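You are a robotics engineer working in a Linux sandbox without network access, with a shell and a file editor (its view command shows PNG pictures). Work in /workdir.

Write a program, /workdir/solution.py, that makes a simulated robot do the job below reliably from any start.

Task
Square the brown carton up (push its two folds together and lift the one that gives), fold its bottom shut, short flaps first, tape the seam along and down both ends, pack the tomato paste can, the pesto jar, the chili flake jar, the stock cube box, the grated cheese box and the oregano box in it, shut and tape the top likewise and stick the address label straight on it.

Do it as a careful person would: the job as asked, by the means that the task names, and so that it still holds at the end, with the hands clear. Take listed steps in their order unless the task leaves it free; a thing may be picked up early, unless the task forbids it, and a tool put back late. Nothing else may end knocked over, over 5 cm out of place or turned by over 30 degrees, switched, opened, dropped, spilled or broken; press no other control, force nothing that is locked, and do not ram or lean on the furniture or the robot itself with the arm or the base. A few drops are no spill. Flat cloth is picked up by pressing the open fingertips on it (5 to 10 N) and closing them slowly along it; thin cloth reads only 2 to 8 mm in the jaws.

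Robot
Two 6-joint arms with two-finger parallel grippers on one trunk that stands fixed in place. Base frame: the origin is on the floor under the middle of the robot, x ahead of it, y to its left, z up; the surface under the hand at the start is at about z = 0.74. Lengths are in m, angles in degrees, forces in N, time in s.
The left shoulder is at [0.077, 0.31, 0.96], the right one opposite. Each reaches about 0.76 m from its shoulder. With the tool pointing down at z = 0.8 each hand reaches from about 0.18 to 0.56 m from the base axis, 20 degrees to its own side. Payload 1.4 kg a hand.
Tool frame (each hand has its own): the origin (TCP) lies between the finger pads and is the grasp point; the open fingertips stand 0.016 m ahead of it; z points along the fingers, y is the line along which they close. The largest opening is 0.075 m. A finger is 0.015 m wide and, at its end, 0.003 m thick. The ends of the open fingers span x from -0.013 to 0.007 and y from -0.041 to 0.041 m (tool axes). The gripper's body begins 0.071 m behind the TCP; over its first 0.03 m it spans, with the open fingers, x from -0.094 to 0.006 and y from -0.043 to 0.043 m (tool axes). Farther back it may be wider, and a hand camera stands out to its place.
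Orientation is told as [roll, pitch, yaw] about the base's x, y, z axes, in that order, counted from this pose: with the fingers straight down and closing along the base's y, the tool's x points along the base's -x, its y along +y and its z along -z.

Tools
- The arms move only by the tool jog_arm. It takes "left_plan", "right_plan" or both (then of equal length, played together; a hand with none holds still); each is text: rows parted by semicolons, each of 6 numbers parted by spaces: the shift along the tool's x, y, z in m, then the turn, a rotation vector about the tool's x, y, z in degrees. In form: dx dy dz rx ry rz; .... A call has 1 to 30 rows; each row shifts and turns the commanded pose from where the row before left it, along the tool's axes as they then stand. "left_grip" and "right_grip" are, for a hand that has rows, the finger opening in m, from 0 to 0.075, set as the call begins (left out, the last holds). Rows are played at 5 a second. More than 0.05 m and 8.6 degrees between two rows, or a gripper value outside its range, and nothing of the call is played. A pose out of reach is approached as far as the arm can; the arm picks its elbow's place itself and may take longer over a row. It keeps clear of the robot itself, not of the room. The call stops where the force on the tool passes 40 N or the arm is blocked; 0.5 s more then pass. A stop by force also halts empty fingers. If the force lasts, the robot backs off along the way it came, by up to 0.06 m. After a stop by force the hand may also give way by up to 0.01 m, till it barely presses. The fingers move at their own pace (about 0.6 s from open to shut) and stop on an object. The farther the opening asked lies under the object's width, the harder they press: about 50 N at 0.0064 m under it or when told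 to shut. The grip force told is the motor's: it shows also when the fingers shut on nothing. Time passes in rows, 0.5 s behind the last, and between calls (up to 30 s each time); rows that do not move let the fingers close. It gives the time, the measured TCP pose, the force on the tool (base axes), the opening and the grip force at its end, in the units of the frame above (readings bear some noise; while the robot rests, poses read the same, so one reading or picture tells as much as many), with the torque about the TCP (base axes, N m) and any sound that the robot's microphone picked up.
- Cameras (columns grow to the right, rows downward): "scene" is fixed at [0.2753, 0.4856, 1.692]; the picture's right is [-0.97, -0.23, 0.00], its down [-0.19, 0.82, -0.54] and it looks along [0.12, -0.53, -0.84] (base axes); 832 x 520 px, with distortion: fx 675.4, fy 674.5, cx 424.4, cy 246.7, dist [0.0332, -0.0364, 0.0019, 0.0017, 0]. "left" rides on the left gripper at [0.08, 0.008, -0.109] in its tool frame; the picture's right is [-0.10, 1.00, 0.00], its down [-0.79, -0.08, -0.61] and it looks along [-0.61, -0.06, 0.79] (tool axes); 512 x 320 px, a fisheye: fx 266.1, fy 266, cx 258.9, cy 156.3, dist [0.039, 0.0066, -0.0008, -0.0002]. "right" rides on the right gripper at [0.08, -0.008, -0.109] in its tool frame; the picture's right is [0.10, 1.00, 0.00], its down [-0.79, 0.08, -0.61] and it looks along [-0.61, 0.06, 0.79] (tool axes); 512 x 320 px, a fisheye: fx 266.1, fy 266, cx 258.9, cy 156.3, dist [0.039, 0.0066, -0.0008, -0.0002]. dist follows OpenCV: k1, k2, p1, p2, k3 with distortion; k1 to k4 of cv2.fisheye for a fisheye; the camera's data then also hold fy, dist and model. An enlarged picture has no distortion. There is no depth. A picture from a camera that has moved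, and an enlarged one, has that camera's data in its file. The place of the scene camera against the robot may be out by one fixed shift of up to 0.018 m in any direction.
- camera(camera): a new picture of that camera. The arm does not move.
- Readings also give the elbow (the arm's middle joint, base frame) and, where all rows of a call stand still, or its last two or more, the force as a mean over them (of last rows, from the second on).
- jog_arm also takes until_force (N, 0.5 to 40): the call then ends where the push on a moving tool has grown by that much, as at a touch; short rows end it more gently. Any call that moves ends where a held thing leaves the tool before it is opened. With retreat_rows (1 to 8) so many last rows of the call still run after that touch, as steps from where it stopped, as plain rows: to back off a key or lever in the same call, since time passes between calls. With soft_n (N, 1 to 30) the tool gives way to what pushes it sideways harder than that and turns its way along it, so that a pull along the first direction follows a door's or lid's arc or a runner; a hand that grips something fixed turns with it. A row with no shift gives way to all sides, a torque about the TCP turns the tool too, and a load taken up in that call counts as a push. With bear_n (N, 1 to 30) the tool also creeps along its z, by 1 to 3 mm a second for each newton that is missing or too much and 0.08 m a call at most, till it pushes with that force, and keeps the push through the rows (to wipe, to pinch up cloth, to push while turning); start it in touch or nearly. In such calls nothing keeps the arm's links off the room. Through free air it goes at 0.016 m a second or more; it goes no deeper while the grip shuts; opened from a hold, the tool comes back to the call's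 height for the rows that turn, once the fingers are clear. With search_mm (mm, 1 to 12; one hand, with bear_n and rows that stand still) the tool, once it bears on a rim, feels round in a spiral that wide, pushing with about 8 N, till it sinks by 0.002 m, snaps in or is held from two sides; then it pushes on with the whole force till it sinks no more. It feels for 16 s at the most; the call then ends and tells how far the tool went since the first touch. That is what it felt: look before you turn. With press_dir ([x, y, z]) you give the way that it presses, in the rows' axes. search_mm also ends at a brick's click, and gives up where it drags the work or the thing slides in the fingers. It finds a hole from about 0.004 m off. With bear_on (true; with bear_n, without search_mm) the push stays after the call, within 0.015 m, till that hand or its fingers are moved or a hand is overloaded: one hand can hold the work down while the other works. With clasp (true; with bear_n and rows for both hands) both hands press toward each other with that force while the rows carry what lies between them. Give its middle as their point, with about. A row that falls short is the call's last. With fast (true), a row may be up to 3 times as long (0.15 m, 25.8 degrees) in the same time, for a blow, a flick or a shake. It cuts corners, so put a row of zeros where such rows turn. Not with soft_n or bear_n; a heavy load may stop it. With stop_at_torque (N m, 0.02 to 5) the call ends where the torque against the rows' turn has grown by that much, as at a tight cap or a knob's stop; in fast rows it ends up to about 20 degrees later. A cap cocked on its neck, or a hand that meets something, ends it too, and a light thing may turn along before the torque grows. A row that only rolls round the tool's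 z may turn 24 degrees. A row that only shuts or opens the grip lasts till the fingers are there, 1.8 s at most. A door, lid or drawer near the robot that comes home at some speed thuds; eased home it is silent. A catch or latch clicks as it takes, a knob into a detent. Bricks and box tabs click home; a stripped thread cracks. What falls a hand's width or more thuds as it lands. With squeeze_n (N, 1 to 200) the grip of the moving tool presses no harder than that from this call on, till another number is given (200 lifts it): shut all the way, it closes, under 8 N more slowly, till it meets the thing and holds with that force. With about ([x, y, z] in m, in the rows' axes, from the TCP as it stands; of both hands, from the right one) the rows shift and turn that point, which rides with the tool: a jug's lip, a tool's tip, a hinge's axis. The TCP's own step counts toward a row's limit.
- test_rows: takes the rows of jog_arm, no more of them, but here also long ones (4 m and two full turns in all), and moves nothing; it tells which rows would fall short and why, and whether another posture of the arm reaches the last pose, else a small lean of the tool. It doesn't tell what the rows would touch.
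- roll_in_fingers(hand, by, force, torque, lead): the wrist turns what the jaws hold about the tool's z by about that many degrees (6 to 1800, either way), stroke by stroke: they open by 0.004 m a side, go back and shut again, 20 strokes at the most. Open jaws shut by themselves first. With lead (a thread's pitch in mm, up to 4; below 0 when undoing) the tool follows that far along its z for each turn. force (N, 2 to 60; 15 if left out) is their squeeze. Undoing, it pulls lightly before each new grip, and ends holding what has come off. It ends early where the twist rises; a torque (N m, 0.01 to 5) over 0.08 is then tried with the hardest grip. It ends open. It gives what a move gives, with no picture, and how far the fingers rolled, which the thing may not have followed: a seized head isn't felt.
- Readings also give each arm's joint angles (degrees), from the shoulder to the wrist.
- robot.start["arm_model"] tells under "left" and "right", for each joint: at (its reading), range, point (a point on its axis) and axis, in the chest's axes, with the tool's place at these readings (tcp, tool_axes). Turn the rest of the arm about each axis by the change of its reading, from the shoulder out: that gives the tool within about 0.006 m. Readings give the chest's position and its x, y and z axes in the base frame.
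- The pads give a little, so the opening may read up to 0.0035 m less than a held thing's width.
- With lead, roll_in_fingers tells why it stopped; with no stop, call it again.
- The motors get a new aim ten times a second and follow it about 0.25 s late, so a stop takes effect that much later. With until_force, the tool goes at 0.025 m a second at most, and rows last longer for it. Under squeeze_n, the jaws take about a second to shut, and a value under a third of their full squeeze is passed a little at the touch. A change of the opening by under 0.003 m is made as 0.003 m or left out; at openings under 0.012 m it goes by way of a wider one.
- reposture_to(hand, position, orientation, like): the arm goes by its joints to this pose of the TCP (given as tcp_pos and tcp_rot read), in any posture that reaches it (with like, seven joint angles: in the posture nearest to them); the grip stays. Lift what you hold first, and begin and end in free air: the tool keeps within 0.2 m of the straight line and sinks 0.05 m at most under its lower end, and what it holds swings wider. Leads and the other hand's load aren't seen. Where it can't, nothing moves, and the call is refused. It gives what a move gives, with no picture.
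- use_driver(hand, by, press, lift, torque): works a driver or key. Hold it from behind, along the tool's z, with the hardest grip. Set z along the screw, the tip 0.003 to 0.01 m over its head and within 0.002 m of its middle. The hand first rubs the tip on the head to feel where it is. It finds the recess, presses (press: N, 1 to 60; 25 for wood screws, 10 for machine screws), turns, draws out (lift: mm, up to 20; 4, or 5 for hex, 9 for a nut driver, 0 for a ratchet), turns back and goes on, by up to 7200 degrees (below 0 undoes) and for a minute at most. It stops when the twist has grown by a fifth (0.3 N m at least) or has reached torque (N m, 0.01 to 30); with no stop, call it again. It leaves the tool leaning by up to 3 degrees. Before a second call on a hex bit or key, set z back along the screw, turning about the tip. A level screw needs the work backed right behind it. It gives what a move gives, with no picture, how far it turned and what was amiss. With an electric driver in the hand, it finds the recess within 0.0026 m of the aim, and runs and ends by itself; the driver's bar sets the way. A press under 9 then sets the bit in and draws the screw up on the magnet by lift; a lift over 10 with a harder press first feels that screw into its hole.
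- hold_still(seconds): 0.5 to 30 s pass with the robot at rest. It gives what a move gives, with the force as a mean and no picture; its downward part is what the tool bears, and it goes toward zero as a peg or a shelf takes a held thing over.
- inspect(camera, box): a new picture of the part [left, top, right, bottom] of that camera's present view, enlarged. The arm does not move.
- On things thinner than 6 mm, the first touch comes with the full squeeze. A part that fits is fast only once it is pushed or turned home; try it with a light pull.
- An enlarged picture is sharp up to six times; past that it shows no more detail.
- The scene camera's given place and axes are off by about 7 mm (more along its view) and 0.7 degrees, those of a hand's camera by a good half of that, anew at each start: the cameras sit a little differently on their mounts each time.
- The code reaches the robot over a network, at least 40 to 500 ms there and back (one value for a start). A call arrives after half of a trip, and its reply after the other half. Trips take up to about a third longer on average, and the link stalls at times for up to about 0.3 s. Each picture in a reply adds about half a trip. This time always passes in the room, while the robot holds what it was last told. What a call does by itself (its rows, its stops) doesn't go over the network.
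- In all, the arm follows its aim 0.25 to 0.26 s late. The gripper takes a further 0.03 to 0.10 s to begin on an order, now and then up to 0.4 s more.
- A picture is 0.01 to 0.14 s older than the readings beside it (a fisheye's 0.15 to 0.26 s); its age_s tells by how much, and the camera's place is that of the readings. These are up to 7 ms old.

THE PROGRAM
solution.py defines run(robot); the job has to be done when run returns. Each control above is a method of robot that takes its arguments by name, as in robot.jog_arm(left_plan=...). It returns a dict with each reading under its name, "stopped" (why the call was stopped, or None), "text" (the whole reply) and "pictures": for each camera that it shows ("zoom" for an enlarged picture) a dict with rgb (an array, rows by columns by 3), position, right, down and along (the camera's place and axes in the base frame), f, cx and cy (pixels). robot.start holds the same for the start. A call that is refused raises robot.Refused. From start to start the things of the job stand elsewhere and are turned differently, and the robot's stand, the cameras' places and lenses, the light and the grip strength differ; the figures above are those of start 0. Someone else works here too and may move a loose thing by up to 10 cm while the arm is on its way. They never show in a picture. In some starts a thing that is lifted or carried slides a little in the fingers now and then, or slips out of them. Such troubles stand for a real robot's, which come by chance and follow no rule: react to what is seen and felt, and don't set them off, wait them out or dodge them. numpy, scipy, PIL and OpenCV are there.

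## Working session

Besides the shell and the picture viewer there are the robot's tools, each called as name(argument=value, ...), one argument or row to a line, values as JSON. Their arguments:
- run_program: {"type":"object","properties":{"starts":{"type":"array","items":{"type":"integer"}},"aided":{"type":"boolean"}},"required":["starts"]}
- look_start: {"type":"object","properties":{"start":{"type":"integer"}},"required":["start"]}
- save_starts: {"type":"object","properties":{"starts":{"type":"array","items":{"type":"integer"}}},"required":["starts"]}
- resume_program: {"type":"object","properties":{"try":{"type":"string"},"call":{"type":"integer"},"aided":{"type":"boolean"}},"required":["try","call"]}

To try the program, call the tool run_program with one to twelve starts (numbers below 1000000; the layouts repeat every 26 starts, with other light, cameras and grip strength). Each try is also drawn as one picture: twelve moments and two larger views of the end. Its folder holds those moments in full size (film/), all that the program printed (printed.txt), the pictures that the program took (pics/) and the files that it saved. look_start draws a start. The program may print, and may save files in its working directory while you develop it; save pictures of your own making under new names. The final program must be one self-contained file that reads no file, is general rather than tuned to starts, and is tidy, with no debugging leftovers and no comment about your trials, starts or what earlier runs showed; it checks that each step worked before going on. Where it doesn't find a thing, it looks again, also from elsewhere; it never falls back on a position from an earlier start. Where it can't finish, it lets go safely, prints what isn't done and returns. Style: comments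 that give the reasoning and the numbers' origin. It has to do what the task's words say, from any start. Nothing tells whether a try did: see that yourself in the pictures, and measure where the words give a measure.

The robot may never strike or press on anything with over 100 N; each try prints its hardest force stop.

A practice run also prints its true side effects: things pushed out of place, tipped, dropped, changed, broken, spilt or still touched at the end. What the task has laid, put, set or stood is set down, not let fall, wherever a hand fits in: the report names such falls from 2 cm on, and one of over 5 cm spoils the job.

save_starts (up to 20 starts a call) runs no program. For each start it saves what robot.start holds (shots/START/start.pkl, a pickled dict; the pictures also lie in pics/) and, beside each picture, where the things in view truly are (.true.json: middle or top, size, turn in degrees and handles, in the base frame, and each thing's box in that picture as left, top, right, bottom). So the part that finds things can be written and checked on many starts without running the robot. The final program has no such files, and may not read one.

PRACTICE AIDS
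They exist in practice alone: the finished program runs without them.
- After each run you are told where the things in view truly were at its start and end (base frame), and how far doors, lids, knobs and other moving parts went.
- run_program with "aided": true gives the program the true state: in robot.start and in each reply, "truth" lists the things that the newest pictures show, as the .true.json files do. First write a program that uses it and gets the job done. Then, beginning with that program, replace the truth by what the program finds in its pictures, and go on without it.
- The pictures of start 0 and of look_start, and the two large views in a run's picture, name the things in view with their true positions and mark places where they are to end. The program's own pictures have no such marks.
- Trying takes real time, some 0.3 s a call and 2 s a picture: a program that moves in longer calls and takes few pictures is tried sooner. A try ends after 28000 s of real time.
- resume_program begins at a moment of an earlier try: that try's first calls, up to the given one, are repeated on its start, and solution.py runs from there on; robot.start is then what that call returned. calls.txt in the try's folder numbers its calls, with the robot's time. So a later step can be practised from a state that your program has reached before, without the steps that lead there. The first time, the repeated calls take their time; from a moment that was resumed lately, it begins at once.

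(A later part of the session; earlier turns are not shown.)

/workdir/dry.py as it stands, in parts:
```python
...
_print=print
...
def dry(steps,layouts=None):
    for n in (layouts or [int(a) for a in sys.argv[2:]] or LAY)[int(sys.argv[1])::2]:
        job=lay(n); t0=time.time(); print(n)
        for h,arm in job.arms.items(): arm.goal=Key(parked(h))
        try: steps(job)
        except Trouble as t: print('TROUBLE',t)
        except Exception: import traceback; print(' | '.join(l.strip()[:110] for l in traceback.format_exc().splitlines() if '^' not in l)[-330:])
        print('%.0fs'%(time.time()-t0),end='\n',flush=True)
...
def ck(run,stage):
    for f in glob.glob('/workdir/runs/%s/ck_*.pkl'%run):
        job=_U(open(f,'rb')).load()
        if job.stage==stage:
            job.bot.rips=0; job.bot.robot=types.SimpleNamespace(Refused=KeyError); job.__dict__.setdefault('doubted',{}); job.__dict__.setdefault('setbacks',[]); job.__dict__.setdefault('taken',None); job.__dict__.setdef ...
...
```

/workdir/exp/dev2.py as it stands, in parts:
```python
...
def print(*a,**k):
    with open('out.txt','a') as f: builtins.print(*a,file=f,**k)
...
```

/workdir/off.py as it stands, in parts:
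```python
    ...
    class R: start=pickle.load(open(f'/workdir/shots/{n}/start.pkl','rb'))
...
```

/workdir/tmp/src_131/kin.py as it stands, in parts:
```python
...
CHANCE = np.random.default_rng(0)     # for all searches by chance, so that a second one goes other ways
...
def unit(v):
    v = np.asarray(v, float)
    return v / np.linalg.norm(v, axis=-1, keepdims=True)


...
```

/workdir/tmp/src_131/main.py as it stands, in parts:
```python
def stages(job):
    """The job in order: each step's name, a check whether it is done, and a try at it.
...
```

run_program(
  starts=[210,211,212,213,214,215,216,217,218,229],
)

```text
start 210: the program ran to its end; ended at 1995 s after 1042 calls; force stops 0; side effects: none; picture: runs/131_start210/film.png
truly, at the start (base frame, m): brown carton middle [0.483, -0.139, 0.742], turned -103.0 degrees; tomato paste can middle [0.68, 0.115, 0.78], turned 79.0 degrees; brown carton inside top [0.439, -0.129, 0.828], turned -103.0 degrees; pesto jar middle [0.583, 0.125, 0.782], turned 84.0 degrees; chili flake jar middle [0.485, 0.134, 0.784], turned 89.0 degrees; stock cube box middle [0.69, 0.215, 0.764], turned 83.0 degrees; grated cheese box middle [0.592, 0.224, 0.778], turned 88.0 degrees; oregano box middle [0.495, 0.234, 0.774], turned 82.0 degrees; address label middle [0.614, -0.492, 0.815], turned -85.0 degrees; brown carton back bottom flap middle [0.354, -0.284, 0.752], turned to 0.0 degrees (shut 90.0, open 0.0); brown carton right bottom flap middle [0.35, -0.319, 0.745], turned to -0.0 degrees (shut 90.0, open 0.0); brown carton front bottom flap middle [0.391, -0.118, 0.742], turned to 0.0 degrees (shut 90.0, open 0.0); brown carton left bottom flap middle [0.403, -0.085, 0.749], turned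 to 0.0 degrees (shut 90.0, open 0.0); brown carton back wall middle [0.446, -0.304, 0.752], turned to 178.0 degrees (shut 90.0, open 0.0); brown carton left wall middle [0.491, -0.104, 0.749], turned to 2.0 degrees (shut 90.0, open 0.0); brown carton back top flap middle [0.537, -0.325, 0.752], turned to 0.0 degrees (shut 90.0, open 0.0)
truly, at the end (base frame, m): brown carton middle [0.606, -0.064, 0.792], turned -75.0 degrees; address label middle [0.48, -0.095, 0.845], turned 15.0 degrees; red tape gun middle [0.443, -0.627, 0.778], turned 95.0 degrees; packing board middle [0.443, -0.626, 0.744], turned -84.0 degrees; brown carton right top flap middle [0.542, -0.166, 0.839], turned to 89.8 degrees (shut 90.0, open 0.0); brown carton back top flap middle [0.481, -0.104, 0.843], turned to 90.1 degrees (shut 90.0, open 0.0); brown carton right wall middle [0.554, -0.207, 0.792], turned to 87.8 degrees (shut 90.0, open 0.0); brown carton back wall middle [0.44, -0.115, 0.792], turned to 92.2 degrees (shut 90.0, open 0.0)
truly, parts that move: brown carton back bottom flap turns from 90 (shut) to 0 (open) degrees: 0 at the start, 0 to 90.3 on the way, 90 at the end; brown carton right bottom flap turns from 90 (shut) to 0 (open) degrees: -0 at the start, -0 to 148.3 on the way, 89.7 at the end; brown carton front bottom flap turns from 90 (shut) to 0 (open) degrees: 0 at the start, 0 to 90.3 on the way, 90 at the end; brown carton left bottom flap turns from 90 (shut) to 0 (open) degrees: 0 at the start, -0.9 to 150.7 on the way, 89.7 at the end; brown carton back wall turns from 90 (shut) to 0 (open) degrees: 178 at the start, 45 to 178 on the way, 92.2 at the end; brown carton left wall turns from 90 (shut) to 0 (open) degrees: 2 at the start, 2 to 135 on the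 way, 87.8 at the end; brown carton back top flap turns from 90 (shut) to 0 (open) degrees: 0 at the start, 0 to 90.3 on the way, 90.1 at the end; brown carton left top flap turns from 90 (shut) to 0 (open) degrees: 0 at the start, -4.5 to 106.6 on the way, 89.8 at the end

start 211: the program ran to its end; ended at 1752 s after 873 calls; force stops 0; side effects: none; picture: runs/131_start211/film.png
truly, at the start (base frame, m): brown carton middle [0.511, 0.081, 0.742], turned -99.0 degrees; tomato paste can middle [0.445, 0.433, 0.78], turned -94.0 degrees; brown carton inside top [0.467, 0.088, 0.828], turned -99.0 degrees; pesto jar middle [0.543, 0.434, 0.782], turned -89.0 degrees; chili flake jar middle [0.641, 0.436, 0.784], turned -84.0 degrees; stock cube box middle [0.447, 0.333, 0.764], turned -90.0 degrees; grated cheese box middle [0.545, 0.334, 0.778], turned -85.0 degrees; oregano box middle [0.643, 0.336, 0.774], turned -91.0 degrees; address label middle [0.62, -0.287, 0.815], turned -73.0 degrees; brown carton back bottom flap middle [0.391, -0.072, 0.752], turned to 0.0 degrees (shut 90.0, open 0.0); brown carton right bottom flap middle [0.389, -0.108, 0.745], turned to -0.0 degrees (shut 90.0, open 0.0); brown carton front bottom flap middle [0.418, 0.095, 0.742], turned to 0.0 degrees (shut 90.0, open 0.0); brown carton left bottom flap middle [0.427, 0.13, 0.749], turned to 0.0 degrees (shut 90.0, open 0.0); brown carton back wall middle [0.484, -0.087, 0.752], turned to 178.0 degrees (shut 90.0, open 0.0); brown carton left wall middle [0.516, 0.115, 0.749], turned to 2.0 degrees (shut 90.0, open 0.0); goods board middle [0.544, 0.384, 0.744], turned -89.0 degrees
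truly, at the end (base frame, m): brown carton middle [0.558, -0.059, 0.792], turned -91.0 degrees; address label middle [0.428, -0.05, 0.845], turned -1.0 degrees; red tape gun middle [0.449, -0.384, 0.778], turned 80.0 degrees; packing board middle [0.452, -0.383, 0.744], turned -100.0 degrees; goods board middle [0.544, 0.384, 0.744], turned -89.0 degrees; brown carton right wall middle [0.469, -0.178, 0.792], turned to 91.2 degrees (shut 90.0, open 0.0); brown carton right top flap middle [0.471, -0.135, 0.839], turned to 89.7 degrees (shut 90.0, open 0.0); brown carton back top flap middle [0.427, -0.054, 0.843], turned to 90.0 degrees (shut 90.0, open 0.0)
truly, parts that move: brown carton back bottom flap turns from 90 (shut) to 0 (open) degrees: 0 at the start, 0 to 90.3 on the way, 90 at the end; brown carton right bottom flap turns from 90 (shut) to 0 (open) degrees: -0 at the start, -0.8 to 146.9 on the way, 89.7 at the end; brown carton front bottom flap turns from 90 (shut) to 0 (open) degrees: 0 at the start, 0 to 90.3 on the way, 90 at the end; brown carton left bottom flap turns from 90 (shut) to 0 (open) degrees: 0 at the start, -0.3 to 146.3 on the way, 89.7 at the end; brown carton back wall turns from 90 (shut) to 0 (open) degrees: 178 at the start, 45 to 178 on the way, 88.8 at the end; brown carton left wall turns from 90 (shut) to 0 (open) degrees: 2 at the start, 2 to 135 on the way, 91.2 at the end; brown carton left top flap turns from 90 (shut) to 0 (open) degrees: 0 at the start, 0 to 106.6 on the way, 89.7 at the end; brown carton front top flap turns from 90 (shut) to 0 (open) degrees: 0 at the start, 0 to 90.3 on the way, 90 at the end

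start 212: the program ran to its end; ended at 1862 s after 820 calls; force stops 0; side effects: none; picture: runs/131_start212/film.png
truly, at the start (base frame, m): tomato paste can middle [0.588, 0.262, 0.78], turned 90.0 degrees; brown carton inside top [0.445, 0.06, 0.828], turned -90.0 degrees; pesto jar middle [0.49, 0.254, 0.782], turned 95.0 degrees; chili flake jar middle [0.392, 0.246, 0.784], turned 100.0 degrees; stock cube box middle [0.58, 0.362, 0.764], turned 94.0 degrees; grated cheese box middle [0.482, 0.354, 0.778], turned 99.0 degrees; oregano box middle [0.384, 0.346, 0.774], turned 93.0 degrees; address label middle [0.604, -0.345, 0.815], turned -90.0 degrees; brown carton back bottom flap middle [0.396, -0.11, 0.752], turned to 0.0 degrees (shut 90.0, open 0.0); brown carton front bottom flap middle [0.396, 0.06, 0.742], turned to 0.0 degrees (shut 90.0, open 0.0); brown carton left bottom flap middle [0.4, 0.095, 0.749], turned to 0.0 degrees (shut 90.0, open 0.0); brown carton right bottom flap middle [0.4, -0.145, 0.745], turned to -0.0 degrees (shut 90.0, open 0.0); goods board middle [0.486, 0.304, 0.744], turned 95.0 degrees; brown carton back wall middle [0.49, -0.11, 0.752], turned to 178.0 degrees (shut 90.0, open 0.0); brown carton left wall middle [0.49, 0.095, 0.749], turned to 2.0 degrees (shut 90.0, open 0.0); brown carton right wall middle [0.49, -0.145, 0.745], turned to 2.0 degrees (shut 90.0, open 0.0)
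truly, at the end (base frame, m): brown carton middle [0.576, -0.093, 0.792], turned -84.0 degrees; address label middle [0.449, -0.104, 0.845], turned 6.0 degrees; red tape gun middle [0.424, -0.434, 0.778], turned 89.0 degrees; packing board middle [0.42, -0.435, 0.744], turned -90.0 degrees; goods board middle [0.486, 0.304, 0.744], turned 95.0 degrees; brown carton right top flap middle [0.496, -0.183, 0.839], turned to 89.8 degrees (shut 90.0, open 0.0); brown carton right wall middle [0.502, -0.226, 0.792], turned to 87.8 degrees (shut 90.0, open 0.0); brown carton back top flap middle [0.447, -0.112, 0.843], turned to 90.0 degrees (shut 90.0, open 0.0); brown carton back wall middle [0.404, -0.116, 0.792], turned to 92.2 degrees (shut 90.0, open 0.0); label feeder middle [0.63, -0.345, 0.777], turned -90.0 degrees
truly, parts that move: brown carton back bottom flap turns from 90 (shut) to 0 (open) degrees: 0 at the start, 0 to 90.3 on the way, 90 at the end; brown carton front bottom flap turns from 90 (shut) to 0 (open) degrees: 0 at the start, 0 to 90.3 on the way, 90 at the end; brown carton left bottom flap turns from 90 (shut) to 0 (open) degrees: 0 at the start, -1.2 to 148.9 on the way, 89.7 at the end; brown carton right bottom flap turns from 90 (shut) to 0 (open) degrees: -0 at the start, -0.1 to 144.6 on the way, 89.7 at the end; brown carton back wall turns from 90 (shut) to 0 (open) degrees: 178 at the start, 45 to 178 on the way, 92.2 at the end; brown carton left wall turns from 90 (shut) to 0 (open) degrees: 2 at the start, 2 to 135 on the way, 87.8 at the end; brown carton right wall turns from 90 (shut) to 0 (open) degrees: 2 at the start, 2 to 135 on the way, 87.8 at the end; brown carton back top flap turns from 90 (shut) to 0 (open) degrees: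 0 at the start, 0 to 90.3 on the way, 90 at the end

start 213: the program ran to its end; ended at 1546 s after 742 calls; force stops 0; side effects: none; picture: runs/131_start213/film.png
truly, at the start (base frame, m): brown carton middle [0.4, -0.092, 0.742], turned -62.0 degrees; tomato paste can middle [0.358, 0.211, 0.78], turned -83.0 degrees; brown carton inside top [0.361, -0.114, 0.828], turned -62.0 degrees; pesto jar middle [0.454, 0.231, 0.782], turned -78.0 degrees; chili flake jar middle [0.55, 0.251, 0.784], turned -73.0 degrees; stock cube box middle [0.378, 0.113, 0.764], turned -79.0 degrees; grated cheese box middle [0.474, 0.133, 0.778], turned -74.0 degrees; oregano box middle [0.57, 0.153, 0.774], turned -80.0 degrees; address label middle [0.512, -0.505, 0.815], turned -97.0 degrees; brown carton left bottom flap middle [0.304, -0.104, 0.749], turned to 0.0 degrees (shut 90.0, open 0.0); brown carton front bottom flap middle [0.317, -0.137, 0.742], turned to 0.0 degrees (shut 90.0, open 0.0); brown carton left wall middle [0.383, -0.061, 0.749], turned to 2.0 degrees (shut 90.0, open 0.0); brown carton back bottom flap middle [0.398, -0.286, 0.752], turned to 0.0 degrees (shut 90.0, open 0.0); brown carton back wall middle [0.481, -0.242, 0.752], turned to 178.0 degrees (shut 90.0, open 0.0); brown carton right bottom flap middle [0.419, -0.315, 0.745], turned to -0.0 degrees (shut 90.0, open 0.0); brown carton left top flap middle [0.462, -0.018, 0.749], turned to 0.0 degrees (shut 90.0, open 0.0)
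truly, at the end (base frame, m): brown carton middle [0.589, -0.114, 0.792], turned -84.0 degrees; address label middle [0.458, -0.123, 0.845], turned 6.0 degrees; red tape gun middle [0.355, -0.632, 0.778], turned 88.0 degrees; brown carton right top flap middle [0.511, -0.199, 0.839], turned to 89.8 degrees (shut 90.0, open 0.0); label feeder middle [0.537, -0.509, 0.777], turned -97.0 degrees; packing board middle [0.355, -0.628, 0.744], turned -92.0 degrees; brown carton right wall middle [0.514, -0.242, 0.792], turned to 90.8 degrees (shut 90.0, open 0.0); brown carton back top flap middle [0.459, -0.124, 0.843], turned to 90.0 degrees (shut 90.0, open 0.0); brown carton back wall middle [0.416, -0.128, 0.792], turned to 89.2 degrees (shut 90.0, open 0.0); goods board middle [0.464, 0.182, 0.744], turned -78.0 degrees; blue t-shirt middle [0.647, 0.405, 0.784], its own corners (two of the hem, then the upper outer ends) [[0.759, 0.408, 0.743], [0.645, 0.405, 0.741], [0.747, 0.476, 0.741], [0.723, 0.345, 0.741]], the middle of its top edge [0.524, 0.436, 0.743], 12% lying open; brown carton front top flap middle [0.546, -0.118, 0.843], turned to 90.1 degrees (shut 90.0, open 0.0)
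truly, parts that move: brown carton left bottom flap turns from 90 (shut) to 0 (open) degrees: 0 at the start, -0.5 to 147 on the way, 89.7 at the end; brown carton front bottom flap turns from 90 (shut) to 0 (open) degrees: 0 at the start, -2.4 to 90.3 on the way, 90 at the end; brown carton left wall turns from 90 (shut) to 0 (open) degrees: 2 at the start, 2 to 135.1 on the way, 90.8 at the end; brown carton back bottom flap turns from 90 (shut) to 0 (open) degrees: 0 at the start, -2.2 to 90.3 on the way, 90 at the end; brown carton back wall turns from 90 (shut) to 0 (open) degrees: 178 at the start, 45 to 178 on the way, 89.2 at the end; brown carton right bottom flap turns from 90 (shut) to 0 (open) degrees: -0 at the start, -2 to 147.7 on the way, 89.7 at the end; brown carton left top flap turns from 90 (shut) to 0 (open) degrees: 0 at the start, -0.3 to 106.6 on the way, 89.8 at the end; brown carton right wall turns from 90 (shut) to 0 (open) degrees: 2 at the start, 2 to 135.1 on the way, 90.8 at the end

start 214: the program ran to its end; ended at 1417 s after 728 calls; force stops 0; side effects: none; picture: runs/131_start214/film.png
truly, at the start (base frame, m): brown carton middle [0.431, 0.081, 0.742], turned -86.0 degrees; tomato paste can middle [0.504, 0.274, 0.78], turned 80.0 degrees; brown carton inside top [0.387, 0.078, 0.828], turned -86.0 degrees; pesto jar middle [0.406, 0.282, 0.782], turned 85.0 degrees; chili flake jar middle [0.308, 0.289, 0.784], turned 90.0 degrees; stock cube box middle [0.512, 0.373, 0.764], turned 84.0 degrees; grated cheese box middle [0.414, 0.381, 0.778], turned 89.0 degrees; oregano box middle [0.316, 0.389, 0.774], turned 83.0 degrees; address label middle [0.564, -0.337, 0.815], turned -95.0 degrees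; brown carton back bottom flap middle [0.349, -0.095, 0.752], turned to 0.0 degrees (shut 90.0, open 0.0); brown carton front bottom flap middle [0.338, 0.074, 0.742], turned to 0.0 degrees (shut 90.0, open 0.0); brown carton left bottom flap middle [0.339, 0.11, 0.749], turned to 0.0 degrees (shut 90.0, open 0.0); brown carton back wall middle [0.443, -0.089, 0.752], turned to 178.0 degrees (shut 90.0, open 0.0); brown carton left wall middle [0.429, 0.116, 0.749], turned to 2.0 degrees (shut 90.0, open 0.0); goods board middle [0.41, 0.331, 0.744], turned 85.0 degrees; brown carton back top flap middle [0.536, -0.083, 0.752], turned to 0.0 degrees (shut 90.0, open 0.0)
truly, at the end (base frame, m): brown carton middle [0.623, -0.034, 0.792], turned -73.0 degrees; address label middle [0.502, -0.068, 0.845], turned 17.0 degrees; red tape gun middle [0.394, -0.489, 0.778], turned 75.0 degrees; packing board middle [0.39, -0.485, 0.744], turned -104.0 degrees; goods board middle [0.41, 0.331, 0.744], turned 85.0 degrees; label feeder middle [0.59, -0.34, 0.777], turned -95.0 degrees; brown carton right top flap middle [0.564, -0.132, 0.839], turned to 89.8 degrees (shut 90.0, open 0.0)
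truly, parts that move: brown carton back bottom flap turns from 90 (shut) to 0 (open) degrees: 0 at the start, 0 to 90.3 on the way, 90 at the end; brown carton front bottom flap turns from 90 (shut) to 0 (open) degrees: 0 at the start, 0 to 90.3 on the way, 90 at the end; brown carton left bottom flap turns from 90 (shut) to 0 (open) degrees: 0 at the start, -1.4 to 145 on the way, 89.7 at the end; brown carton back wall turns from 90 (shut) to 0 (open) degrees: 178 at the start, 45 to 178 on the way, 88.5 at the end; brown carton left wall turns from 90 (shut) to 0 (open) degrees: 2 at the start, 2 to 135 on the way, 91.5 at the end; brown carton back top flap turns from 90 (shut) to 0 (open) degrees: 0 at the start, 0 to 90.3 on the way, 90.1 at the end; brown carton right bottom flap turns from 90 (shut) to 0 (open) degrees: -0 at the start, -0 to 147 on the way, 89.7 at the end; brown carton left top flap turns from 90 (shut) to 0 (open) degrees: 0 at the start, 0 to 106.6 on the way, 89.8 at the end

start 215: the program ran to its end; ended at 1586 s after 741 calls; force stops 0; side effects: none; picture: runs/131_start215/film.png
truly, at the start (base frame, m): brown carton middle [0.451, -0.115, 0.742], turned -85.0 degrees; tomato paste can middle [0.545, 0.136, 0.78], turned 83.0 degrees; brown carton inside top [0.406, -0.119, 0.828], turned -85.0 degrees; pesto jar middle [0.447, 0.139, 0.782], turned 88.0 degrees; chili flake jar middle [0.349, 0.143, 0.784], turned 93.0 degrees; stock cube box middle [0.548, 0.236, 0.764], turned 87.0 degrees; grated cheese box middle [0.45, 0.239, 0.778], turned 92.0 degrees; oregano box middle [0.352, 0.243, 0.774], turned 86.0 degrees; address label middle [0.607, -0.493, 0.815], turned -89.0 degrees; brown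 carton left bottom flap middle [0.358, -0.088, 0.749], turned to 0.0 degrees (shut 90.0, open 0.0); brown carton front bottom flap middle [0.357, -0.124, 0.742], turned to 0.0 degrees (shut 90.0, open 0.0); brown carton left wall middle [0.448, -0.08, 0.749], turned to 2.0 degrees (shut 90.0, open 0.0); brown carton back bottom flap middle [0.373, -0.293, 0.752], turned to 0.0 degrees (shut 90.0, open 0.0); brown carton back wall middle [0.466, -0.284, 0.752], turned to 178.0 degrees (shut 90.0, open 0.0); brown carton right bottom flap middle [0.38, -0.327, 0.745], turned to -0.0 degrees (shut 90.0, open 0.0); brown carton left top flap middle [0.537, -0.072, 0.749], turned to 0.0 degrees (shut 90.0, open 0.0)
truly, at the end (base frame, m): brown carton middle [0.575, -0.117, 0.792], turned -89.0 degrees; address label middle [0.446, -0.12, 0.845], turned 3.0 degrees; red tape gun middle [0.406, -0.629, 0.778], turned 90.0 degrees; brown carton right top flap middle [0.49, -0.197, 0.839], turned to 89.8 degrees (shut 90.0, open 0.0); brown carton right wall middle [0.491, -0.241, 0.792], turned to 89.8 degrees (shut 90.0, open 0.0); packing board middle [0.402, -0.628, 0.744], turned -90.0 degrees; brown carton back top flap middle [0.445, -0.12, 0.843], turned to 90.0 degrees (shut 90.0, open 0.0); brown carton back wall middle [0.402, -0.121, 0.792], turned to 90.2 degrees (shut 90.0, open 0.0); goods board middle [0.448, 0.189, 0.744], turned 88.0 degrees; brown carton front top flap middle [0.532, -0.118, 0.843], turned to 90.1 degrees (shut 90.0, open 0.0); blue t-shirt middle [0.647, 0.404, 0.782], its own corners (two of the hem, then the upper outer ends) [[0.759, 0.408, 0.743], [0.645, 0.405, 0.741], [0.744, 0.483, 0.741], [0.723, 0.345, 0.741]], the middle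 of its top edge [0.524, 0.437, 0.743], 12% lying open; label feeder middle [0.633, -0.492, 0.777], turned -89.0 degrees
truly, parts that move: brown carton left bottom flap turns from 90 (shut) to 0 (open) degrees: 0 at the start, -0.6 to 147.3 on the way, 89.8 at the end; brown carton front bottom flap turns from 90 (shut) to 0 (open) degrees: 0 at the start, 0 to 90.3 on the way, 90 at the end; brown carton left wall turns from 90 (shut) to 0 (open) degrees: 2 at the start, 2 to 135 on the way, 89.8 at the end; brown carton back bottom flap turns from 90 (shut) to 0 (open) degrees: 0 at the start, 0 to 90.3 on the way, 90 at the end; brown carton back wall turns from 90 (shut) to 0 (open) degrees: 178 at the start, 45 to 178 on the way, 90.2 at the end; brown carton right bottom flap turns from 90 (shut) to 0 (open) degrees: -0 at the start, -0.5 to 146.9 on the way, 89.7 at the end; brown carton left top flap turns from 90 (shut) to 0 (open) degrees: 0 at the start, 0 to 106.6 on the way, 89.8 at the end; brown carton right wall turns from 90 (shut) to 0 (open) degrees: 2 at the start, 2 to 135 on the way, 89.8 at the end

start 216: the program ran to its end; ended at 1553 s after 868 calls; force stops 0; side effects: none; picture: runs/131_start216/film.png
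truly, at the start (base frame, m): tomato paste can middle [0.621, 0.135, 0.78], turned 86.0 degrees; brown carton inside top [0.446, -0.101, 0.828], turned -98.0 degrees; pesto jar middle [0.523, 0.133, 0.782], turned 91.0 degrees; chili flake jar middle [0.425, 0.131, 0.784], turned 96.0 degrees; stock cube box middle [0.618, 0.235, 0.764], turned 90.0 degrees; grated cheese box middle [0.52, 0.233, 0.778], turned 95.0 degrees; oregano box middle [0.422, 0.231, 0.774], turned 89.0 degrees; address label middle [0.568, -0.47, 0.815], turned -89.0 degrees; brown carton back bottom flap middle [0.374, -0.263, 0.752], turned to 0.0 degrees (shut 90.0, open 0.0); brown carton front bottom flap middle [0.397, -0.094, 0.742], turned to 0.0 degrees (shut 90.0, open 0.0); brown carton left bottom flap middle [0.406, -0.06, 0.749], turned to 0.0 degrees (shut 90.0, open 0.0); brown carton right bottom flap middle [0.374, -0.298, 0.745], turned to -0.0 degrees (shut 90.0, open 0.0); brown carton back wall middle [0.467, -0.275, 0.752], turned to 178.0 degrees (shut 90.0, open 0.0); brown carton left wall middle [0.495, -0.072, 0.749], turned to 2.0 degrees (shut 90.0, open 0.0); brown carton right wall middle [0.463, -0.31, 0.745], turned to 2.0 degrees (shut 90.0, open 0.0); goods board middle [0.522, 0.183, 0.744], turned 91.0 degrees
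truly, at the end (base frame, m): brown carton middle [0.596, -0.074, 0.792], turned -80.0 degrees; address label middle [0.472, -0.094, 0.845], turned 10.0 degrees; red tape gun middle [0.415, -0.615, 0.778], turned 90.0 degrees; packing board middle [0.417, -0.613, 0.744], turned -90.0 degrees; brown carton right top flap middle [0.522, -0.169, 0.839], turned to 89.8 degrees (shut 90.0, open 0.0); brown carton right wall middle [0.531, -0.212, 0.792], turned to 88.0 degrees (shut 90.0, open 0.0); label feeder middle [0.594, -0.469, 0.777], turned -89.0 degrees; brown carton back top flap middle [0.468, -0.102, 0.843], turned to 90.0 degrees (shut 90.0, open 0.0); brown carton back wall middle [0.425, -0.109, 0.792], turned to 92.0 degrees (shut 90.0, open 0.0); goods board middle [0.522, 0.183, 0.744], turned 91.0 degrees
truly, parts that move: brown carton back bottom flap turns from 90 (shut) to 0 (open) degrees: 0 at the start, -1.5 to 90.3 on the way, 90 at the end; brown carton front bottom flap turns from 90 (shut) to 0 (open) degrees: 0 at the start, -1.2 to 90.3 on the way, 90 at the end; brown carton left bottom flap turns from 90 (shut) to 0 (open) degrees: 0 at the start, -0.8 to 148.4 on the way, 89.7 at the end; brown carton right bottom flap turns from 90 (shut) to 0 (open) degrees: -0 at the start, -0 to 143.7 on the way, 89.7 at the end; brown carton back wall turns from 90 (shut) to 0 (open) degrees: 178 at the start, 45 to 178 on the way, 92 at the end; brown carton left wall turns from 90 (shut) to 0 (open) degrees: 2 at the start, 2 to 135.1 on the way, 88 at the end; brown carton right wall turns from 90 (shut) to 0 (open) degrees: 2 at the start, 2 to 135.1 on the way, 88 at the end; brown carton right top flap turns from 90 (shut) to 0 (open) degrees: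 -0 at the start, -0 to 109.4 on the way, 89.8 at the end

start 217: the program ran to its end; ended at 1356 s after 710 calls; force stops 0; side effects: none; picture: runs/131_start217/film.png
truly, at the start (base frame, m): brown carton middle [0.481, -0.006, 0.742], turned -71.0 degrees; tomato paste can middle [0.365, 0.324, 0.78], turned -99.0 degrees; brown carton inside top [0.439, -0.02, 0.828], turned -71.0 degrees; pesto jar middle [0.463, 0.316, 0.782], turned -94.0 degrees; chili flake jar middle [0.56, 0.309, 0.784], turned -89.0 degrees; stock cube box middle [0.357, 0.224, 0.764], turned -95.0 degrees; grated cheese box middle [0.455, 0.217, 0.778], turned -90.0 degrees; oregano box middle [0.553, 0.209, 0.774], turned -96.0 degrees; address label middle [0.573, -0.378, 0.815], turned -72.0 degrees; brown carton left bottom flap middle [0.384, -0.002, 0.749], turned to 0.0 degrees (shut 90.0, open 0.0); brown carton front bottom flap middle [0.392, -0.036, 0.742], turned to 0.0 degrees (shut 90.0, open 0.0); goods board middle [0.459, 0.267, 0.744], turned -94.0 degrees; brown carton back bottom flap middle [0.447, -0.197, 0.752], turned to 0.0 degrees (shut 90.0, open 0.0); brown carton left wall middle [0.47, 0.028, 0.749], turned to 2.0 degrees (shut 90.0, open 0.0); brown carton back wall middle [0.536, -0.167, 0.752], turned to 178.0 degrees (shut 90.0, open 0.0); brown carton left top flap middle [0.555, 0.057, 0.749], turned to 0.0 degrees (shut 90.0, open 0.0)
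truly, at the end (base frame, m): brown carton middle [0.589, -0.111, 0.792], turned -84.0 degrees; address label middle [0.459, -0.123, 0.845], turned 6.0 degrees; red tape gun middle [0.393, -0.484, 0.778], turned 73.0 degrees; packing board middle [0.389, -0.479, 0.744], turned -105.0 degrees; brown carton right top flap middle [0.509, -0.201, 0.839], turned to 89.8 degrees (shut 90.0, open 0.0); goods board middle [0.459, 0.267, 0.744], turned -94.0 degrees; brown carton right wall middle [0.515, -0.244, 0.792], turned to 87.7 degrees (shut 90.0, open 0.0); brown carton back top flap middle [0.46, -0.13, 0.843], turned to 90.1 degrees (shut 90.0, open 0.0); brown carton back wall middle [0.417, -0.134, 0.792], turned to 92.3 degrees (shut 90.0, open 0.0); label feeder middle [0.598, -0.37, 0.777], turned -72.0 degrees; blue t-shirt middle [0.647, 0.505, 0.784], its own corners (two of the hem, then the upper outer ends) [[0.759, 0.508, 0.743], [0.645, 0.505, 0.741], [0.747, 0.576, 0.741], [0.723, 0.445, 0.741]], the middle of its top edge [0.524, 0.536, 0.743], 12% lying open; brown carton front top flap middle [0.546, -0.115, 0.843], turned to 90.1 degrees (shut 90.0, open 0.0)
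truly, parts that move: brown carton left bottom flap turns from 90 (shut) to 0 (open) degrees: 0 at the start, -0.8 to 148.9 on the way, 89.7 at the end; brown carton front bottom flap turns from 90 (shut) to 0 (open) degrees: 0 at the start, 0 to 90.3 on the way, 90 at the end; brown carton back bottom flap turns from 90 (shut) to 0 (open) degrees: 0 at the start, 0 to 90.3 on the way, 90 at the end; brown carton left wall turns from 90 (shut) to 0 (open) degrees: 2 at the start, 2 to 135 on the way, 87.7 at the end; brown carton back wall turns from 90 (shut) to 0 (open) degrees: 178 at the start, 45 to 178 on the way, 92.3 at the end; brown carton left top flap turns from 90 (shut) to 0 (open) degrees: 0 at the start, -0.3 to 106.6 on the way, 89.8 at the end; brown carton right bottom flap turns from 90 (shut) to 0 (open) degrees: -0 at the start, -0 to 147.2 on the way, 89.7 at the end; brown carton front top flap turns from 90 (shut) to 0 (open) degrees: 0 at the start, 0 to 90.3 on the way, 90.1 at the end

start 218: the program ran to its end; ended at 1397 s after 712 calls; force stops 0; side effects: none; picture: runs/131_start218/film.png
truly, at the start (base frame, m): brown carton middle [0.419, 0.063, 0.742], turned -65.0 degrees; tomato paste can middle [0.54, 0.29, 0.78], turned 87.0 degrees; brown carton inside top [0.379, 0.044, 0.828], turned -65.0 degrees; pesto jar middle [0.442, 0.287, 0.782], turned 92.0 degrees; chili flake jar middle [0.344, 0.285, 0.784], turned 97.0 degrees; stock cube box middle [0.537, 0.39, 0.764], turned 91.0 degrees; grated cheese box middle [0.439, 0.387, 0.778], turned 96.0 degrees; oregano box middle [0.341, 0.385, 0.774], turned 90.0 degrees; address label middle [0.543, -0.352, 0.815], turned -60.0 degrees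; brown carton left bottom flap middle [0.323, 0.057, 0.749], turned to 0.0 degrees (shut 90.0, open 0.0); brown carton front bottom flap middle [0.334, 0.023, 0.742], turned to 0.0 degrees (shut 90.0, open 0.0); brown carton left wall middle [0.405, 0.095, 0.749], turned to 2.0 degrees (shut 90.0, open 0.0); brown carton back bottom flap middle [0.406, -0.131, 0.752], turned to 0.0 degrees (shut 90.0, open 0.0); goods board middle [0.44, 0.337, 0.744], turned 92.0 degrees; brown carton back wall middle [0.491, -0.091, 0.752], turned to 178.0 degrees (shut 90.0, open 0.0); brown carton left top flap middle [0.486, 0.133, 0.749], turned to 0.0 degrees (shut 90.0, open 0.0)
truly, at the end (base frame, m): brown carton middle [0.603, -0.029, 0.792], turned -71.0 degrees; address label middle [0.477, -0.066, 0.845], turned 19.0 degrees; red tape gun middle [0.387, -0.446, 0.778], turned 84.0 degrees; packing board middle [0.383, -0.442, 0.744], turned -93.0 degrees; goods board middle [0.44, 0.337, 0.744], turned 92.0 degrees; label feeder middle [0.565, -0.339, 0.777], turned -60.0 degrees; brown carton right top flap middle [0.546, -0.133, 0.839], turned to 89.9 degrees (shut 90.0, open 0.0); brown carton right wall middle [0.56, -0.173, 0.792], turned to 89.5 degrees (shut 90.0, open 0.0); brown carton back top flap middle [0.48, -0.073, 0.843], turned to 90.1 degrees (shut 90.0, open 0.0)
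truly, parts that move: brown carton left bottom flap turns from 90 (shut) to 0 (open) degrees: 0 at the start, -0.2 to 148.6 on the way, 89.7 at the end; brown carton front bottom flap turns from 90 (shut) to 0 (open) degrees: 0 at the start, 0 to 90.3 on the way, 90 at the end; brown carton left wall turns from 90 (shut) to 0 (open) degrees: 2 at the start, 2 to 135 on the way, 89.5 at the end; brown carton back bottom flap turns from 90 (shut) to 0 (open) degrees: 0 at the start, 0 to 90.3 on the way, 90 at the end; brown carton back wall turns from 90 (shut) to 0 (open) degrees: 178 at the start, 45 to 178 on the way, 90.5 at the end; brown carton left top flap turns from 90 (shut) to 0 (open) degrees: 0 at the start, -0.3 to 106.6 on the way, 89.9 at the end; brown carton right bottom flap turns from 90 (shut) to 0 (open) degrees: -0 at the start, -1.3 to 146.4 on the way, 89.7 at the end; brown carton front top flap turns from 90 (shut) to 0 (open) degrees: 0 at the start, 0 to 90.3 on the way, 90.1 at the end

start 229: the program ran to its end; ended at 1394 s after 773 calls; force stops 1, the hardest at 47 N; side effects: none; picture: runs/131_start229/film.png
truly, at the start (base frame, m): brown carton middle [0.427, 0.019, 0.742], turned -86.0 degrees; tomato paste can middle [0.347, 0.319, 0.78], turned -94.0 degrees; brown carton inside top [0.382, 0.016, 0.828], turned -86.0 degrees; pesto jar middle [0.445, 0.32, 0.782], turned -89.0 degrees; chili flake jar middle [0.543, 0.321, 0.784], turned -84.0 degrees; stock cube box middle [0.348, 0.219, 0.764], turned -90.0 degrees; grated cheese box middle [0.446, 0.22, 0.778], turned -85.0 degrees; oregano box middle [0.544, 0.221, 0.774], turned -91.0 degrees; address label middle [0.542, -0.37,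 0.815], turned -93.0 degrees; brown carton back bottom flap middle [0.346, -0.157, 0.752], turned to 0.0 degrees (shut 90.0, open 0.0); brown carton front bottom flap middle [0.333, 0.012, 0.742], turned to 0.0 degrees (shut 90.0, open 0.0); goods board middle [0.445, 0.27, 0.744], turned -89.0 degrees; brown carton left bottom flap middle [0.334, 0.048, 0.749], turned to 0.0 degrees (shut 90.0, open 0.0); brown carton right bottom flap middle [0.352, -0.192, 0.745], turned to -0.0 degrees (shut 90.0, open 0.0); brown carton back wall middle [0.439, -0.15, 0.752], turned to 178.0 degrees (shut 90.0, open 0.0); brown carton left wall middle [0.424, 0.054, 0.749], turned to 2.0 degrees (shut 90.0, open 0.0)
truly, at the end (base frame, m): brown carton middle [0.626, -0.063, 0.792], turned -71.0 degrees; address label middle [0.509, -0.1, 0.845], turned 19.0 degrees; red tape gun middle [0.388, -0.494, 0.778], turned 90.0 degrees; goods board middle [0.445, 0.27, 0.744], turned -89.0 degrees; packing board middle [0.378, -0.502, 0.744], turned -88.0 degrees; label feeder middle [0.568, -0.371, 0.777], turned -93.0 degrees; blue t-shirt middle [0.648, 0.504, 0.784], its own corners (two of the hem, then the upper outer ends) [[0.759, 0.508, 0.743], [0.645, 0.505, 0.741], [0.748, 0.575, 0.741], [0.723, 0.445, 0.741]], the middle of its top edge [0.525, 0.536, 0.743], 12% lying open; brown carton right top flap middle [0.57, -0.163, 0.839], turned to 89.7 degrees (shut 90.0, open 0.0); brown carton back top flap middle [0.501, -0.102, 0.843], turned to 89.9 degrees (shut 90.0, open 0.0); brown carton back wall middle [0.46, -0.116, 0.792], turned to 88.5 degrees (shut 90.0, open 0.0); brown carton right wall middle [0.583, -0.205, 0.792], turned to 91.5 degrees (shut 90.0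, open 0.0)
truly, parts that move: brown carton back bottom flap turns from 90 (shut) to 0 (open) degrees: 0 at the start, -0.8 to 90.3 on the way, 90 at the end; brown carton front bottom flap turns from 90 (shut) to 0 (open) degrees: 0 at the start, -0.6 to 90.3 on the way, 90 at the end; brown carton left bottom flap turns from 90 (shut) to 0 (open) degrees: 0 at the start, -1.1 to 146.2 on the way, 89.7 at the end; brown carton right bottom flap turns from 90 (shut) to 0 (open) degrees: -0 at the start, -0 to 147.3 on the way, 89.7 at the end; brown carton back wall turns from 90 (shut) to 0 (open) degrees: 178 at the start, 45 to 178 on the way, 88.5 at the end; brown carton left wall turns from 90 (shut) to 0 (open) degrees: 2 at the start, 2 to 135 on the way, 91.5 at the end; brown carton right wall turns from 90 (shut) to 0 (open) degrees: 2 at the start, 2 to 135 on the way, 91.5 at the end; brown carton left top flap turns from 90 (shut) to 0 (open) degrees: 0 at the start, -0.1 to 106.6 on the way, 89.7 at the end
```

```bash
cd /workdir; cat > sm.sh <<'EOF'
#!/bin/bash
for d in runs/$1_start*; do f=$d/out.txt; [ -f $f ] || f=$d/printed.txt; echo "== ${d##*start}: $(tail -1 $f | cut -c1-100) | $(grep -h 'tape end' $f | sed 's/.*tape end//' | tr -d '\n')"; grep -h "Backing off\|FAILED\|Looking again" $f | sed 's/.*Backing off: //; s/stopped in row //; s/; the comm.*//; s/ (the readings.*//' | cut -c1-90; done
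EOF
chmod +x sm.sh; ./sm.sh 131
```

```text
== 210: END |  1 (0.695) 1 (0.247) 1 (0.809) 1 (0.26)
left hand out of reach, approached as far as the arm can
the hand has come down on something beside the stock cube box
the stock cube box is no longer where it was
the hand finds no room to take the grated cheese box
the hand finds no room to take the grated cheese box
the tomato paste can is no longer where it was
the hand has come down on something beside the tomato paste can
== 211: END |  1 (0.908) 1 (0.639) 1 (0.813) 1 (0.474)
the arms find no way to do it
== 212: END |  1 (0.931) 1 (0.429) 1 (0.846) 1 (0.557)
the arms find no way to do it
7 (left hand): the held thing left the tool
== 213: END |  1 (1.02) 1 (0.287) 1 (0.893) 1 (0.596)
== 214: END |  1 (0.859) 1 (0.368) 1 (0.62) 1 (0.271)
no free way for the left hand to [0.28 0.28 1.04]
== 215: END |  1 (1) 1 (0.394) 1 (0.817) 1 (0.53)
== 216: END |  3 (-0.0147,-0.00586,-0.00695) 3 (-0.0133,-0.00641,-0.00468) 1 (0.927) 1 (0.439) 1 (0.935) 1 (0.649)
the right hand is held up at [ 0.5  -0.19  0.94]
the fingers did not close on the stock cube box
== 217: END |  1 (0.955) 1 (0.49) 1 (0.851) 1 (0.637)
== 218: END |  1 (0.96) 1 (0.399) 1 (0.881) 1 (0.584)
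left hand out of reach, approached as far as the arm can
== 229: END |  1 (0.918) 1 (0.367) 1 (0.779) 1 (0.51)
1 (right hand): the held thing left the tool
3 (right hand): the force on the tool passed its limit at 47 N
```

```bash
cd /workdir && f(){ grep -h -B$3 -A$4 "$2" runs/131_start$1/out.txt | cut -c1-${5:-230}; echo; }; f 229 "STOP" 4 5; f 216 "held up" 4 5; f 218 " ! " 2 1; f 210 " ! " 2 1; f 211 "no way" 3 0 150; f 212 "no way" 3 0 150
```

```text
576 felt {-0.00028 -0.00465}
587 LOOK90 130,130,130 k3 544,-86,18 sh91 90,90,90,90/53,87,51,91 
587 tape (0.544,-0.0863,18.5) 0.817
589 hold (-5.25,8.94,0.304)
[glance 75 75 d-2,0]   STOP 598 stopped in row 1 (right hand): the held thing left the tool; the comma
     r 23 rows; aims -39,47,75,61,90,48 -39,42,76,62,90,48 read -39,45,0,77,61,90,48 tcp 395,-534,829 F 1,-1,0 from -39,47,75,61,90,48
Backing off: stopped in row 1 (right hand): the held thing left the tool; the commanded pose is now the measured one
   STOP 613 stopped in row 3 (right hand): the force on the tool passed its limit 
     r 3 rows; aims -39,51,78,53,92,48 -39,52,78,52,92,47 -39,53,78,51,92,47 read -40,48,0,77,58,89,47 tcp 399,-538,810 F -1,-1,14 from -39,50,78,54,92,48
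Backing off: stopped in row 3 (right hand): the force on the tool passed its limit at 47 N (the readings are from after the stop); the commanded pose is now the measured one
626 LOOK65 52,52,22 k3 546,-86,19 sh92 90,90,90,90/53,85,45,84 
629 LOOK77 172,172,56 k3 544,-85,19 sh92 90,90,90,90/54,85,50,85 
[tape 69]634 tape (0.544,-0.0848,18.7) 0.865

167 LOOK85 160,160,-18 k1 457,-120,34 sh91 52,89,54,89/-1,-0,0,0 
== 5 fold the long bottom flaps: call 167 t 346 cpu 49
[tape 71][glance 76 76 d4,2][tape 71]188 tape (0.457,-0.12,34.4) 1
190 hold (-8.74,6.2,2.72)
[glance 76 76 d0,2][glance gun 0 d0,0]Backing off: the right hand is held up at [ 0.5  -0.19  0.94]
<215 snap>235 LOOK88 95,95,35 k1 398,-60,24 sh90 90,90,90,90/-0,2,0,-0 
241 tape end 3 (-0.0147,-0.00586,-0.00695)
248 tape end 3 (-0.0133,-0.00641,-0.00468)
[tape 68]253 tape (0.398,-0.0597,24.3) -0.272
253 slide (0.473,-0.12,30) 0.978

290 tip_over (0.529,-0.09,22) 0.712
290 tumble (0.529,-0.09,22) (0.322,0.06,0) 0.712
   ! 293 left hand out of reach, approached as far as the arm can row 8 (row 8: the arm would meet the robot's body; short by 0.012 m and 2.0 degrees)
Backing off: left hand out of reach, approached as far as the arm can
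   ! 298 left hand out of reach, approached as far as the arm can row 2 (row 2: the arm would meet the robot's body; short by 0.009 m and 0.0 degrees)
305 LOOK92 99,99,98,-72 k2 529,-89,22 sh89 90,90,90,90/0,1,0,0 

107 tip_over (0.505,-0.186,-2.69) 0.644
107 tumble (0.505,-0.186,-2.69) (0.43,-0.06,0) 0.644
   ! 109 left hand out of reach, approached as far as the arm can row 29 (row 29: the arm would meet the robot's body; short by 0.005 m and 0.0 degrees)
Backing off: left hand out of reach, approached as far as the arm can

91 slide (0.51,0.042,12) 0.743
105 LOOK97 119,119,121 k0 499,15,-4 sh2 0,-0,1,1/1,-0,0,5 
105 opening (0.499,0.0146,-4.03) -0.336
Backing off: the arms find no way to do it

95 slide (0.55,-0.042,24) 0.355
109 LOOK94 108,108,107 k0 530,-38,8 sh2 0,0,2,5/2,-1,-1,3 
109 opening (0.53,-0.0377,8.2) -0.243
Backing off: the arms find no way to do it
```

```bash
cd /workdir && for s in 211 212; do sed -n '/== 0/,/== 1 /p' runs/131_start$s/out.txt | grep "slide\|opening" | sed 's/^[0-9]* //; s/opening/o/; s/slide/->/' | tr '\n' ' '; echo; done; echo; python3 - <<'EOF'
import glob,re,numpy as np
for tag in ('124','127','131'):
    out=[]
    for f in sorted(glob.glob('/workdir/runs/%s_*/out.txt'%tag)):
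        t=open(f).read().split('== 1 ')[0]
        L=[(k,np.array(eval(v))) for k,v in re.findall(r'\d+ (opening|slide) (\([^)]*\))',t)]
        for a,b,c in zip(L,L[1:],L[2:]):
            if b[0]=='slide' and a[0]==c[0]=='opening':
                w,g=b[1]-a[1],c[1]-a[1]
                out.append('%.0f,%.0f/%.0f,%.0f'%(1000*np.hypot(*w[:2]),w[2],1000*np.hypot(*(g-w)[:2]),(g-w)[2]))
    print(tag,' '.join(out))
EOF
```

```text
o (0.496,-0.00224,-9.09) -0.821 -> (0.49,0.03,0) 0.743 o (0.495,0.00321,-5.14) -0.834 -> (0.49,0.03,0) 0.743 o (0.494,0.00362,-4.72) -0.782 -> (0.51,0.012,-12) 0.628 o (0.505,0.00547,-12.2) 0.138 -> (0.51,0.042,12) 0.743 o (0.499,0.0146,-4.03) -0.336 o (0.5,0.0144,-4.24) -0.308 -> (0.51,0.012,-12) 0.647 o (0.5,0.0157,-4.38) -0.146 -> (0.51,0.042,12) 0.743 o (0.498,0.0203,0.622) 0 -> (0.53,0.03,6) 0.743 o (0.507,0.0221,-4.99) 0.1 -> (0.53,0.03,0) 0.743 o (0.514,0.0238,-7.65) 0.1 
o (0.491,-0.0232,0.514) -1.45 -> (0.57,-0.03,0) 0.381 o (0.521,-0.022,-1.97) -0.0643 -> (0.55,-0.03,-6) 0.348 o (0.525,-0.0253,5.95) -1.58 -> (0.55,-0.042,24) 0.359 o (0.529,-0.0334,6.88) -1.08 -> (0.55,-0.042,24) 0.355 o (0.53,-0.0377,8.2) -0.243 o (0.53,-0.0383,8.21) -0.209 -> (0.51,-0.03,12) 0.538 o (0.509,-0.0321,11.3) 0.459 

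124 113,4/6,1 6,-1/3,1 19,-13/15,6 15,-0/2,0 17,14/3,-2 35,10/5,2 7,5/3,-2 3,2/5,-2 22,8/3,-1 64,-28/13,6 29,-26/2,1 2,-1/3,0 24,-6/2,1 16,1/5,-0 105,18/101,-19 101,19/10,-2 84,-6/7,5
127 37,-13/2,4 47,-32/6,1 30,-16/23,12 23,-6/22,6 61,-12/57,12 57,-12/55,12 56,-12/7,3 59,-5/2,0 59,12/2,1 28,-1/3,0 106,18/10,-4 82,-6/27,9 27,-9/13,7 84,-5/4,-0 118,4/115,-6 115,6/4,3 23,-9/3,3 3,-3/4,0
131 32,17/8,-3 33,9/27,-5 27,5/27,-5 18,-7/8,-0 37,24/30,-16 10,-8/11,8 28,16/25,-11 33,5/24,-11 24,5/17,-8 79,-1/50,-2 30,-4/25,12 30,18/23,-17 23,17/20,-16 22,4/2,-1 63,-28/29,14 64,2/58,-0 58,0/32,-16 22,10/3,-0 44,-5/43,3 43,-3/36,-3 11,-19/10,6 10,-6/7,4 49,-25/38,17 30,-16/29,15 29,-15/26,14 29,-20/7,1
```

```bash
cd /workdir && cat > tmp/v4.py <<'EOF'
import sys; sys.argv=['x','0']
exec(open('/workdir/dry.py').read())
import re
_fk=fingertip_keys; OLD=[0]; LAST={}
class Done(Exception): pass
def fingertip_keys(arm,touches,*a,**k):
    if k.get('firm') is Z and OLD[0]:
        for t in touches: t.push=-Z
        k['slant']=(22,55)
    keys,m=_fk(arm,touches,*a,**k)
    if k.get('firm') is Z:
        d=unit((touches[-1].point-touches[0].point+1e-6*X)); R=keys[2].T[:3,:3]; n=np.degrees(np.arcsin(-R[2]))
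        LAST[arm.hand]='%s f%3.0f x%3.0f y%3.0f'%(arm.hand[0],math.degrees(math.asin(R[:,2]@d)),n[0],abs(n[1]))
    return keys,m
def trace(what,job,*a):
    if what=='note' and a[0]=='slide': raise Done(a[1])
for tag in ('124','127','131'):
  OLD[0]=tag!='131'
  for f in sorted(glob.glob('/workdir/runs/%s_*/out.txt'%tag)):
    t=open(f).read().split('== 1 ')[0]
    L=[(k,np.array(eval(v))) for k,v in re.findall(r'\d+ (opening|slide) (\([^)]*\))',t)]
    if len(L)<3 or L[1][0]!='slide': continue
    job=ck(f.split('/')[-2],1); CHANCE.bit_generator.state=np.random.default_rng(0).bit_generator.state
    w,g=L[1][1]-L[0][1],L[2][1]-L[0][1]
    if np.hypot(*w[:2])<0.012: continue
    try: stages(job)[1][2]()
    except Done as e: _print(f.split('/')[-2][:3]+f.split('/')[-2][-4:],'%3.0f,%3.0f/%3.0f,%3.0f'%(1000*np.hypot(*w[:2]),w[2],1000*np.hypot(*(g-w)[:2]),(g-w)[2]),*LAST.values(),'' if np.allclose(e.args[0],L[1][1],atol=0.002) else '?', 'JAM' if 'STOP' in t or 'held up' in t else '')
EOF
export PYTHONPATH=$PYTHONPATH:/workdir; python3 tmp/v4.py
```

```text
124t156 113,  4/  6,  1 l f 18 x  9 y 32 r f 26 x 15 y 27  
124t159  35, 10/  5,  2 l f-33 x 32 y  8 r f 29 x 15 y 27  
124t161  64,-28/ 13,  6 l f 30 x  8 y 39 r f-12 x  4 y 39  
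124t176  29,-26/  2,  1 l f 22 x 11 y 32 r f-39 x  6 y 39  JAM
124t179 105, 18/101,-19 l f 32 x 34 y  7 r f 15 x 13 y 30  JAM
124t181  84, -6/  7,  5 l f 16 x  3 y 33 r f  6 x 20 y 27  
127t201  37,-13/  2,  4 l f-15 x  3 y 33 r f-11 x 20 y 27  
127t202  47,-32/  6,  1 l f 34 x 20 y 30 r f-37 x 28 y 25  
127t203  30,-16/ 23, 12 l f 22 x 21 y 26 r f-28 x 33 y  9  JAM
127t205 106, 18/ 10, -4 l f 22 x 21 y 26 r f 11 x -0 y 34  
127t206  82, -6/ 27,  9 l f 17 x  0 y 35 r f 16 x 15 y 27  
127t207  84, -5/  4, -0 l f 16 x  3 y 33 r f 15 x 13 y 30  
127t208 118,  4/115, -6 l f 14 x 21 y 26 r f 26 x 15 y 27  JAM
131t211  33,  9/ 27, -5 l f-32 x  9 y 30 r f 30 x 34 y 29  
131t212  79, -1/ 50, -2 l f 36 x 25 y 38 r f 24 x 30 y 32  
131t213  63,-28/ 29, 14 l f 44 x 17 y 46 r f -8 x 23 y 31  
131t214  64,  2/ 58, -0 l f 22 x 32 y 30 r f 18 x 29 y 32  
131t215  44, -5/ 43,  3 l f 25 x 15 y 44 r f 14 x 33 y 27  
131t218  49,-25/ 38, 17 l f 31 x 26 y 38 r f-26 x 33 y  9  
131t229  30,-16/ 29, 15 l f 25 x 22 y 39 r f-32 x -1 y 32  
```

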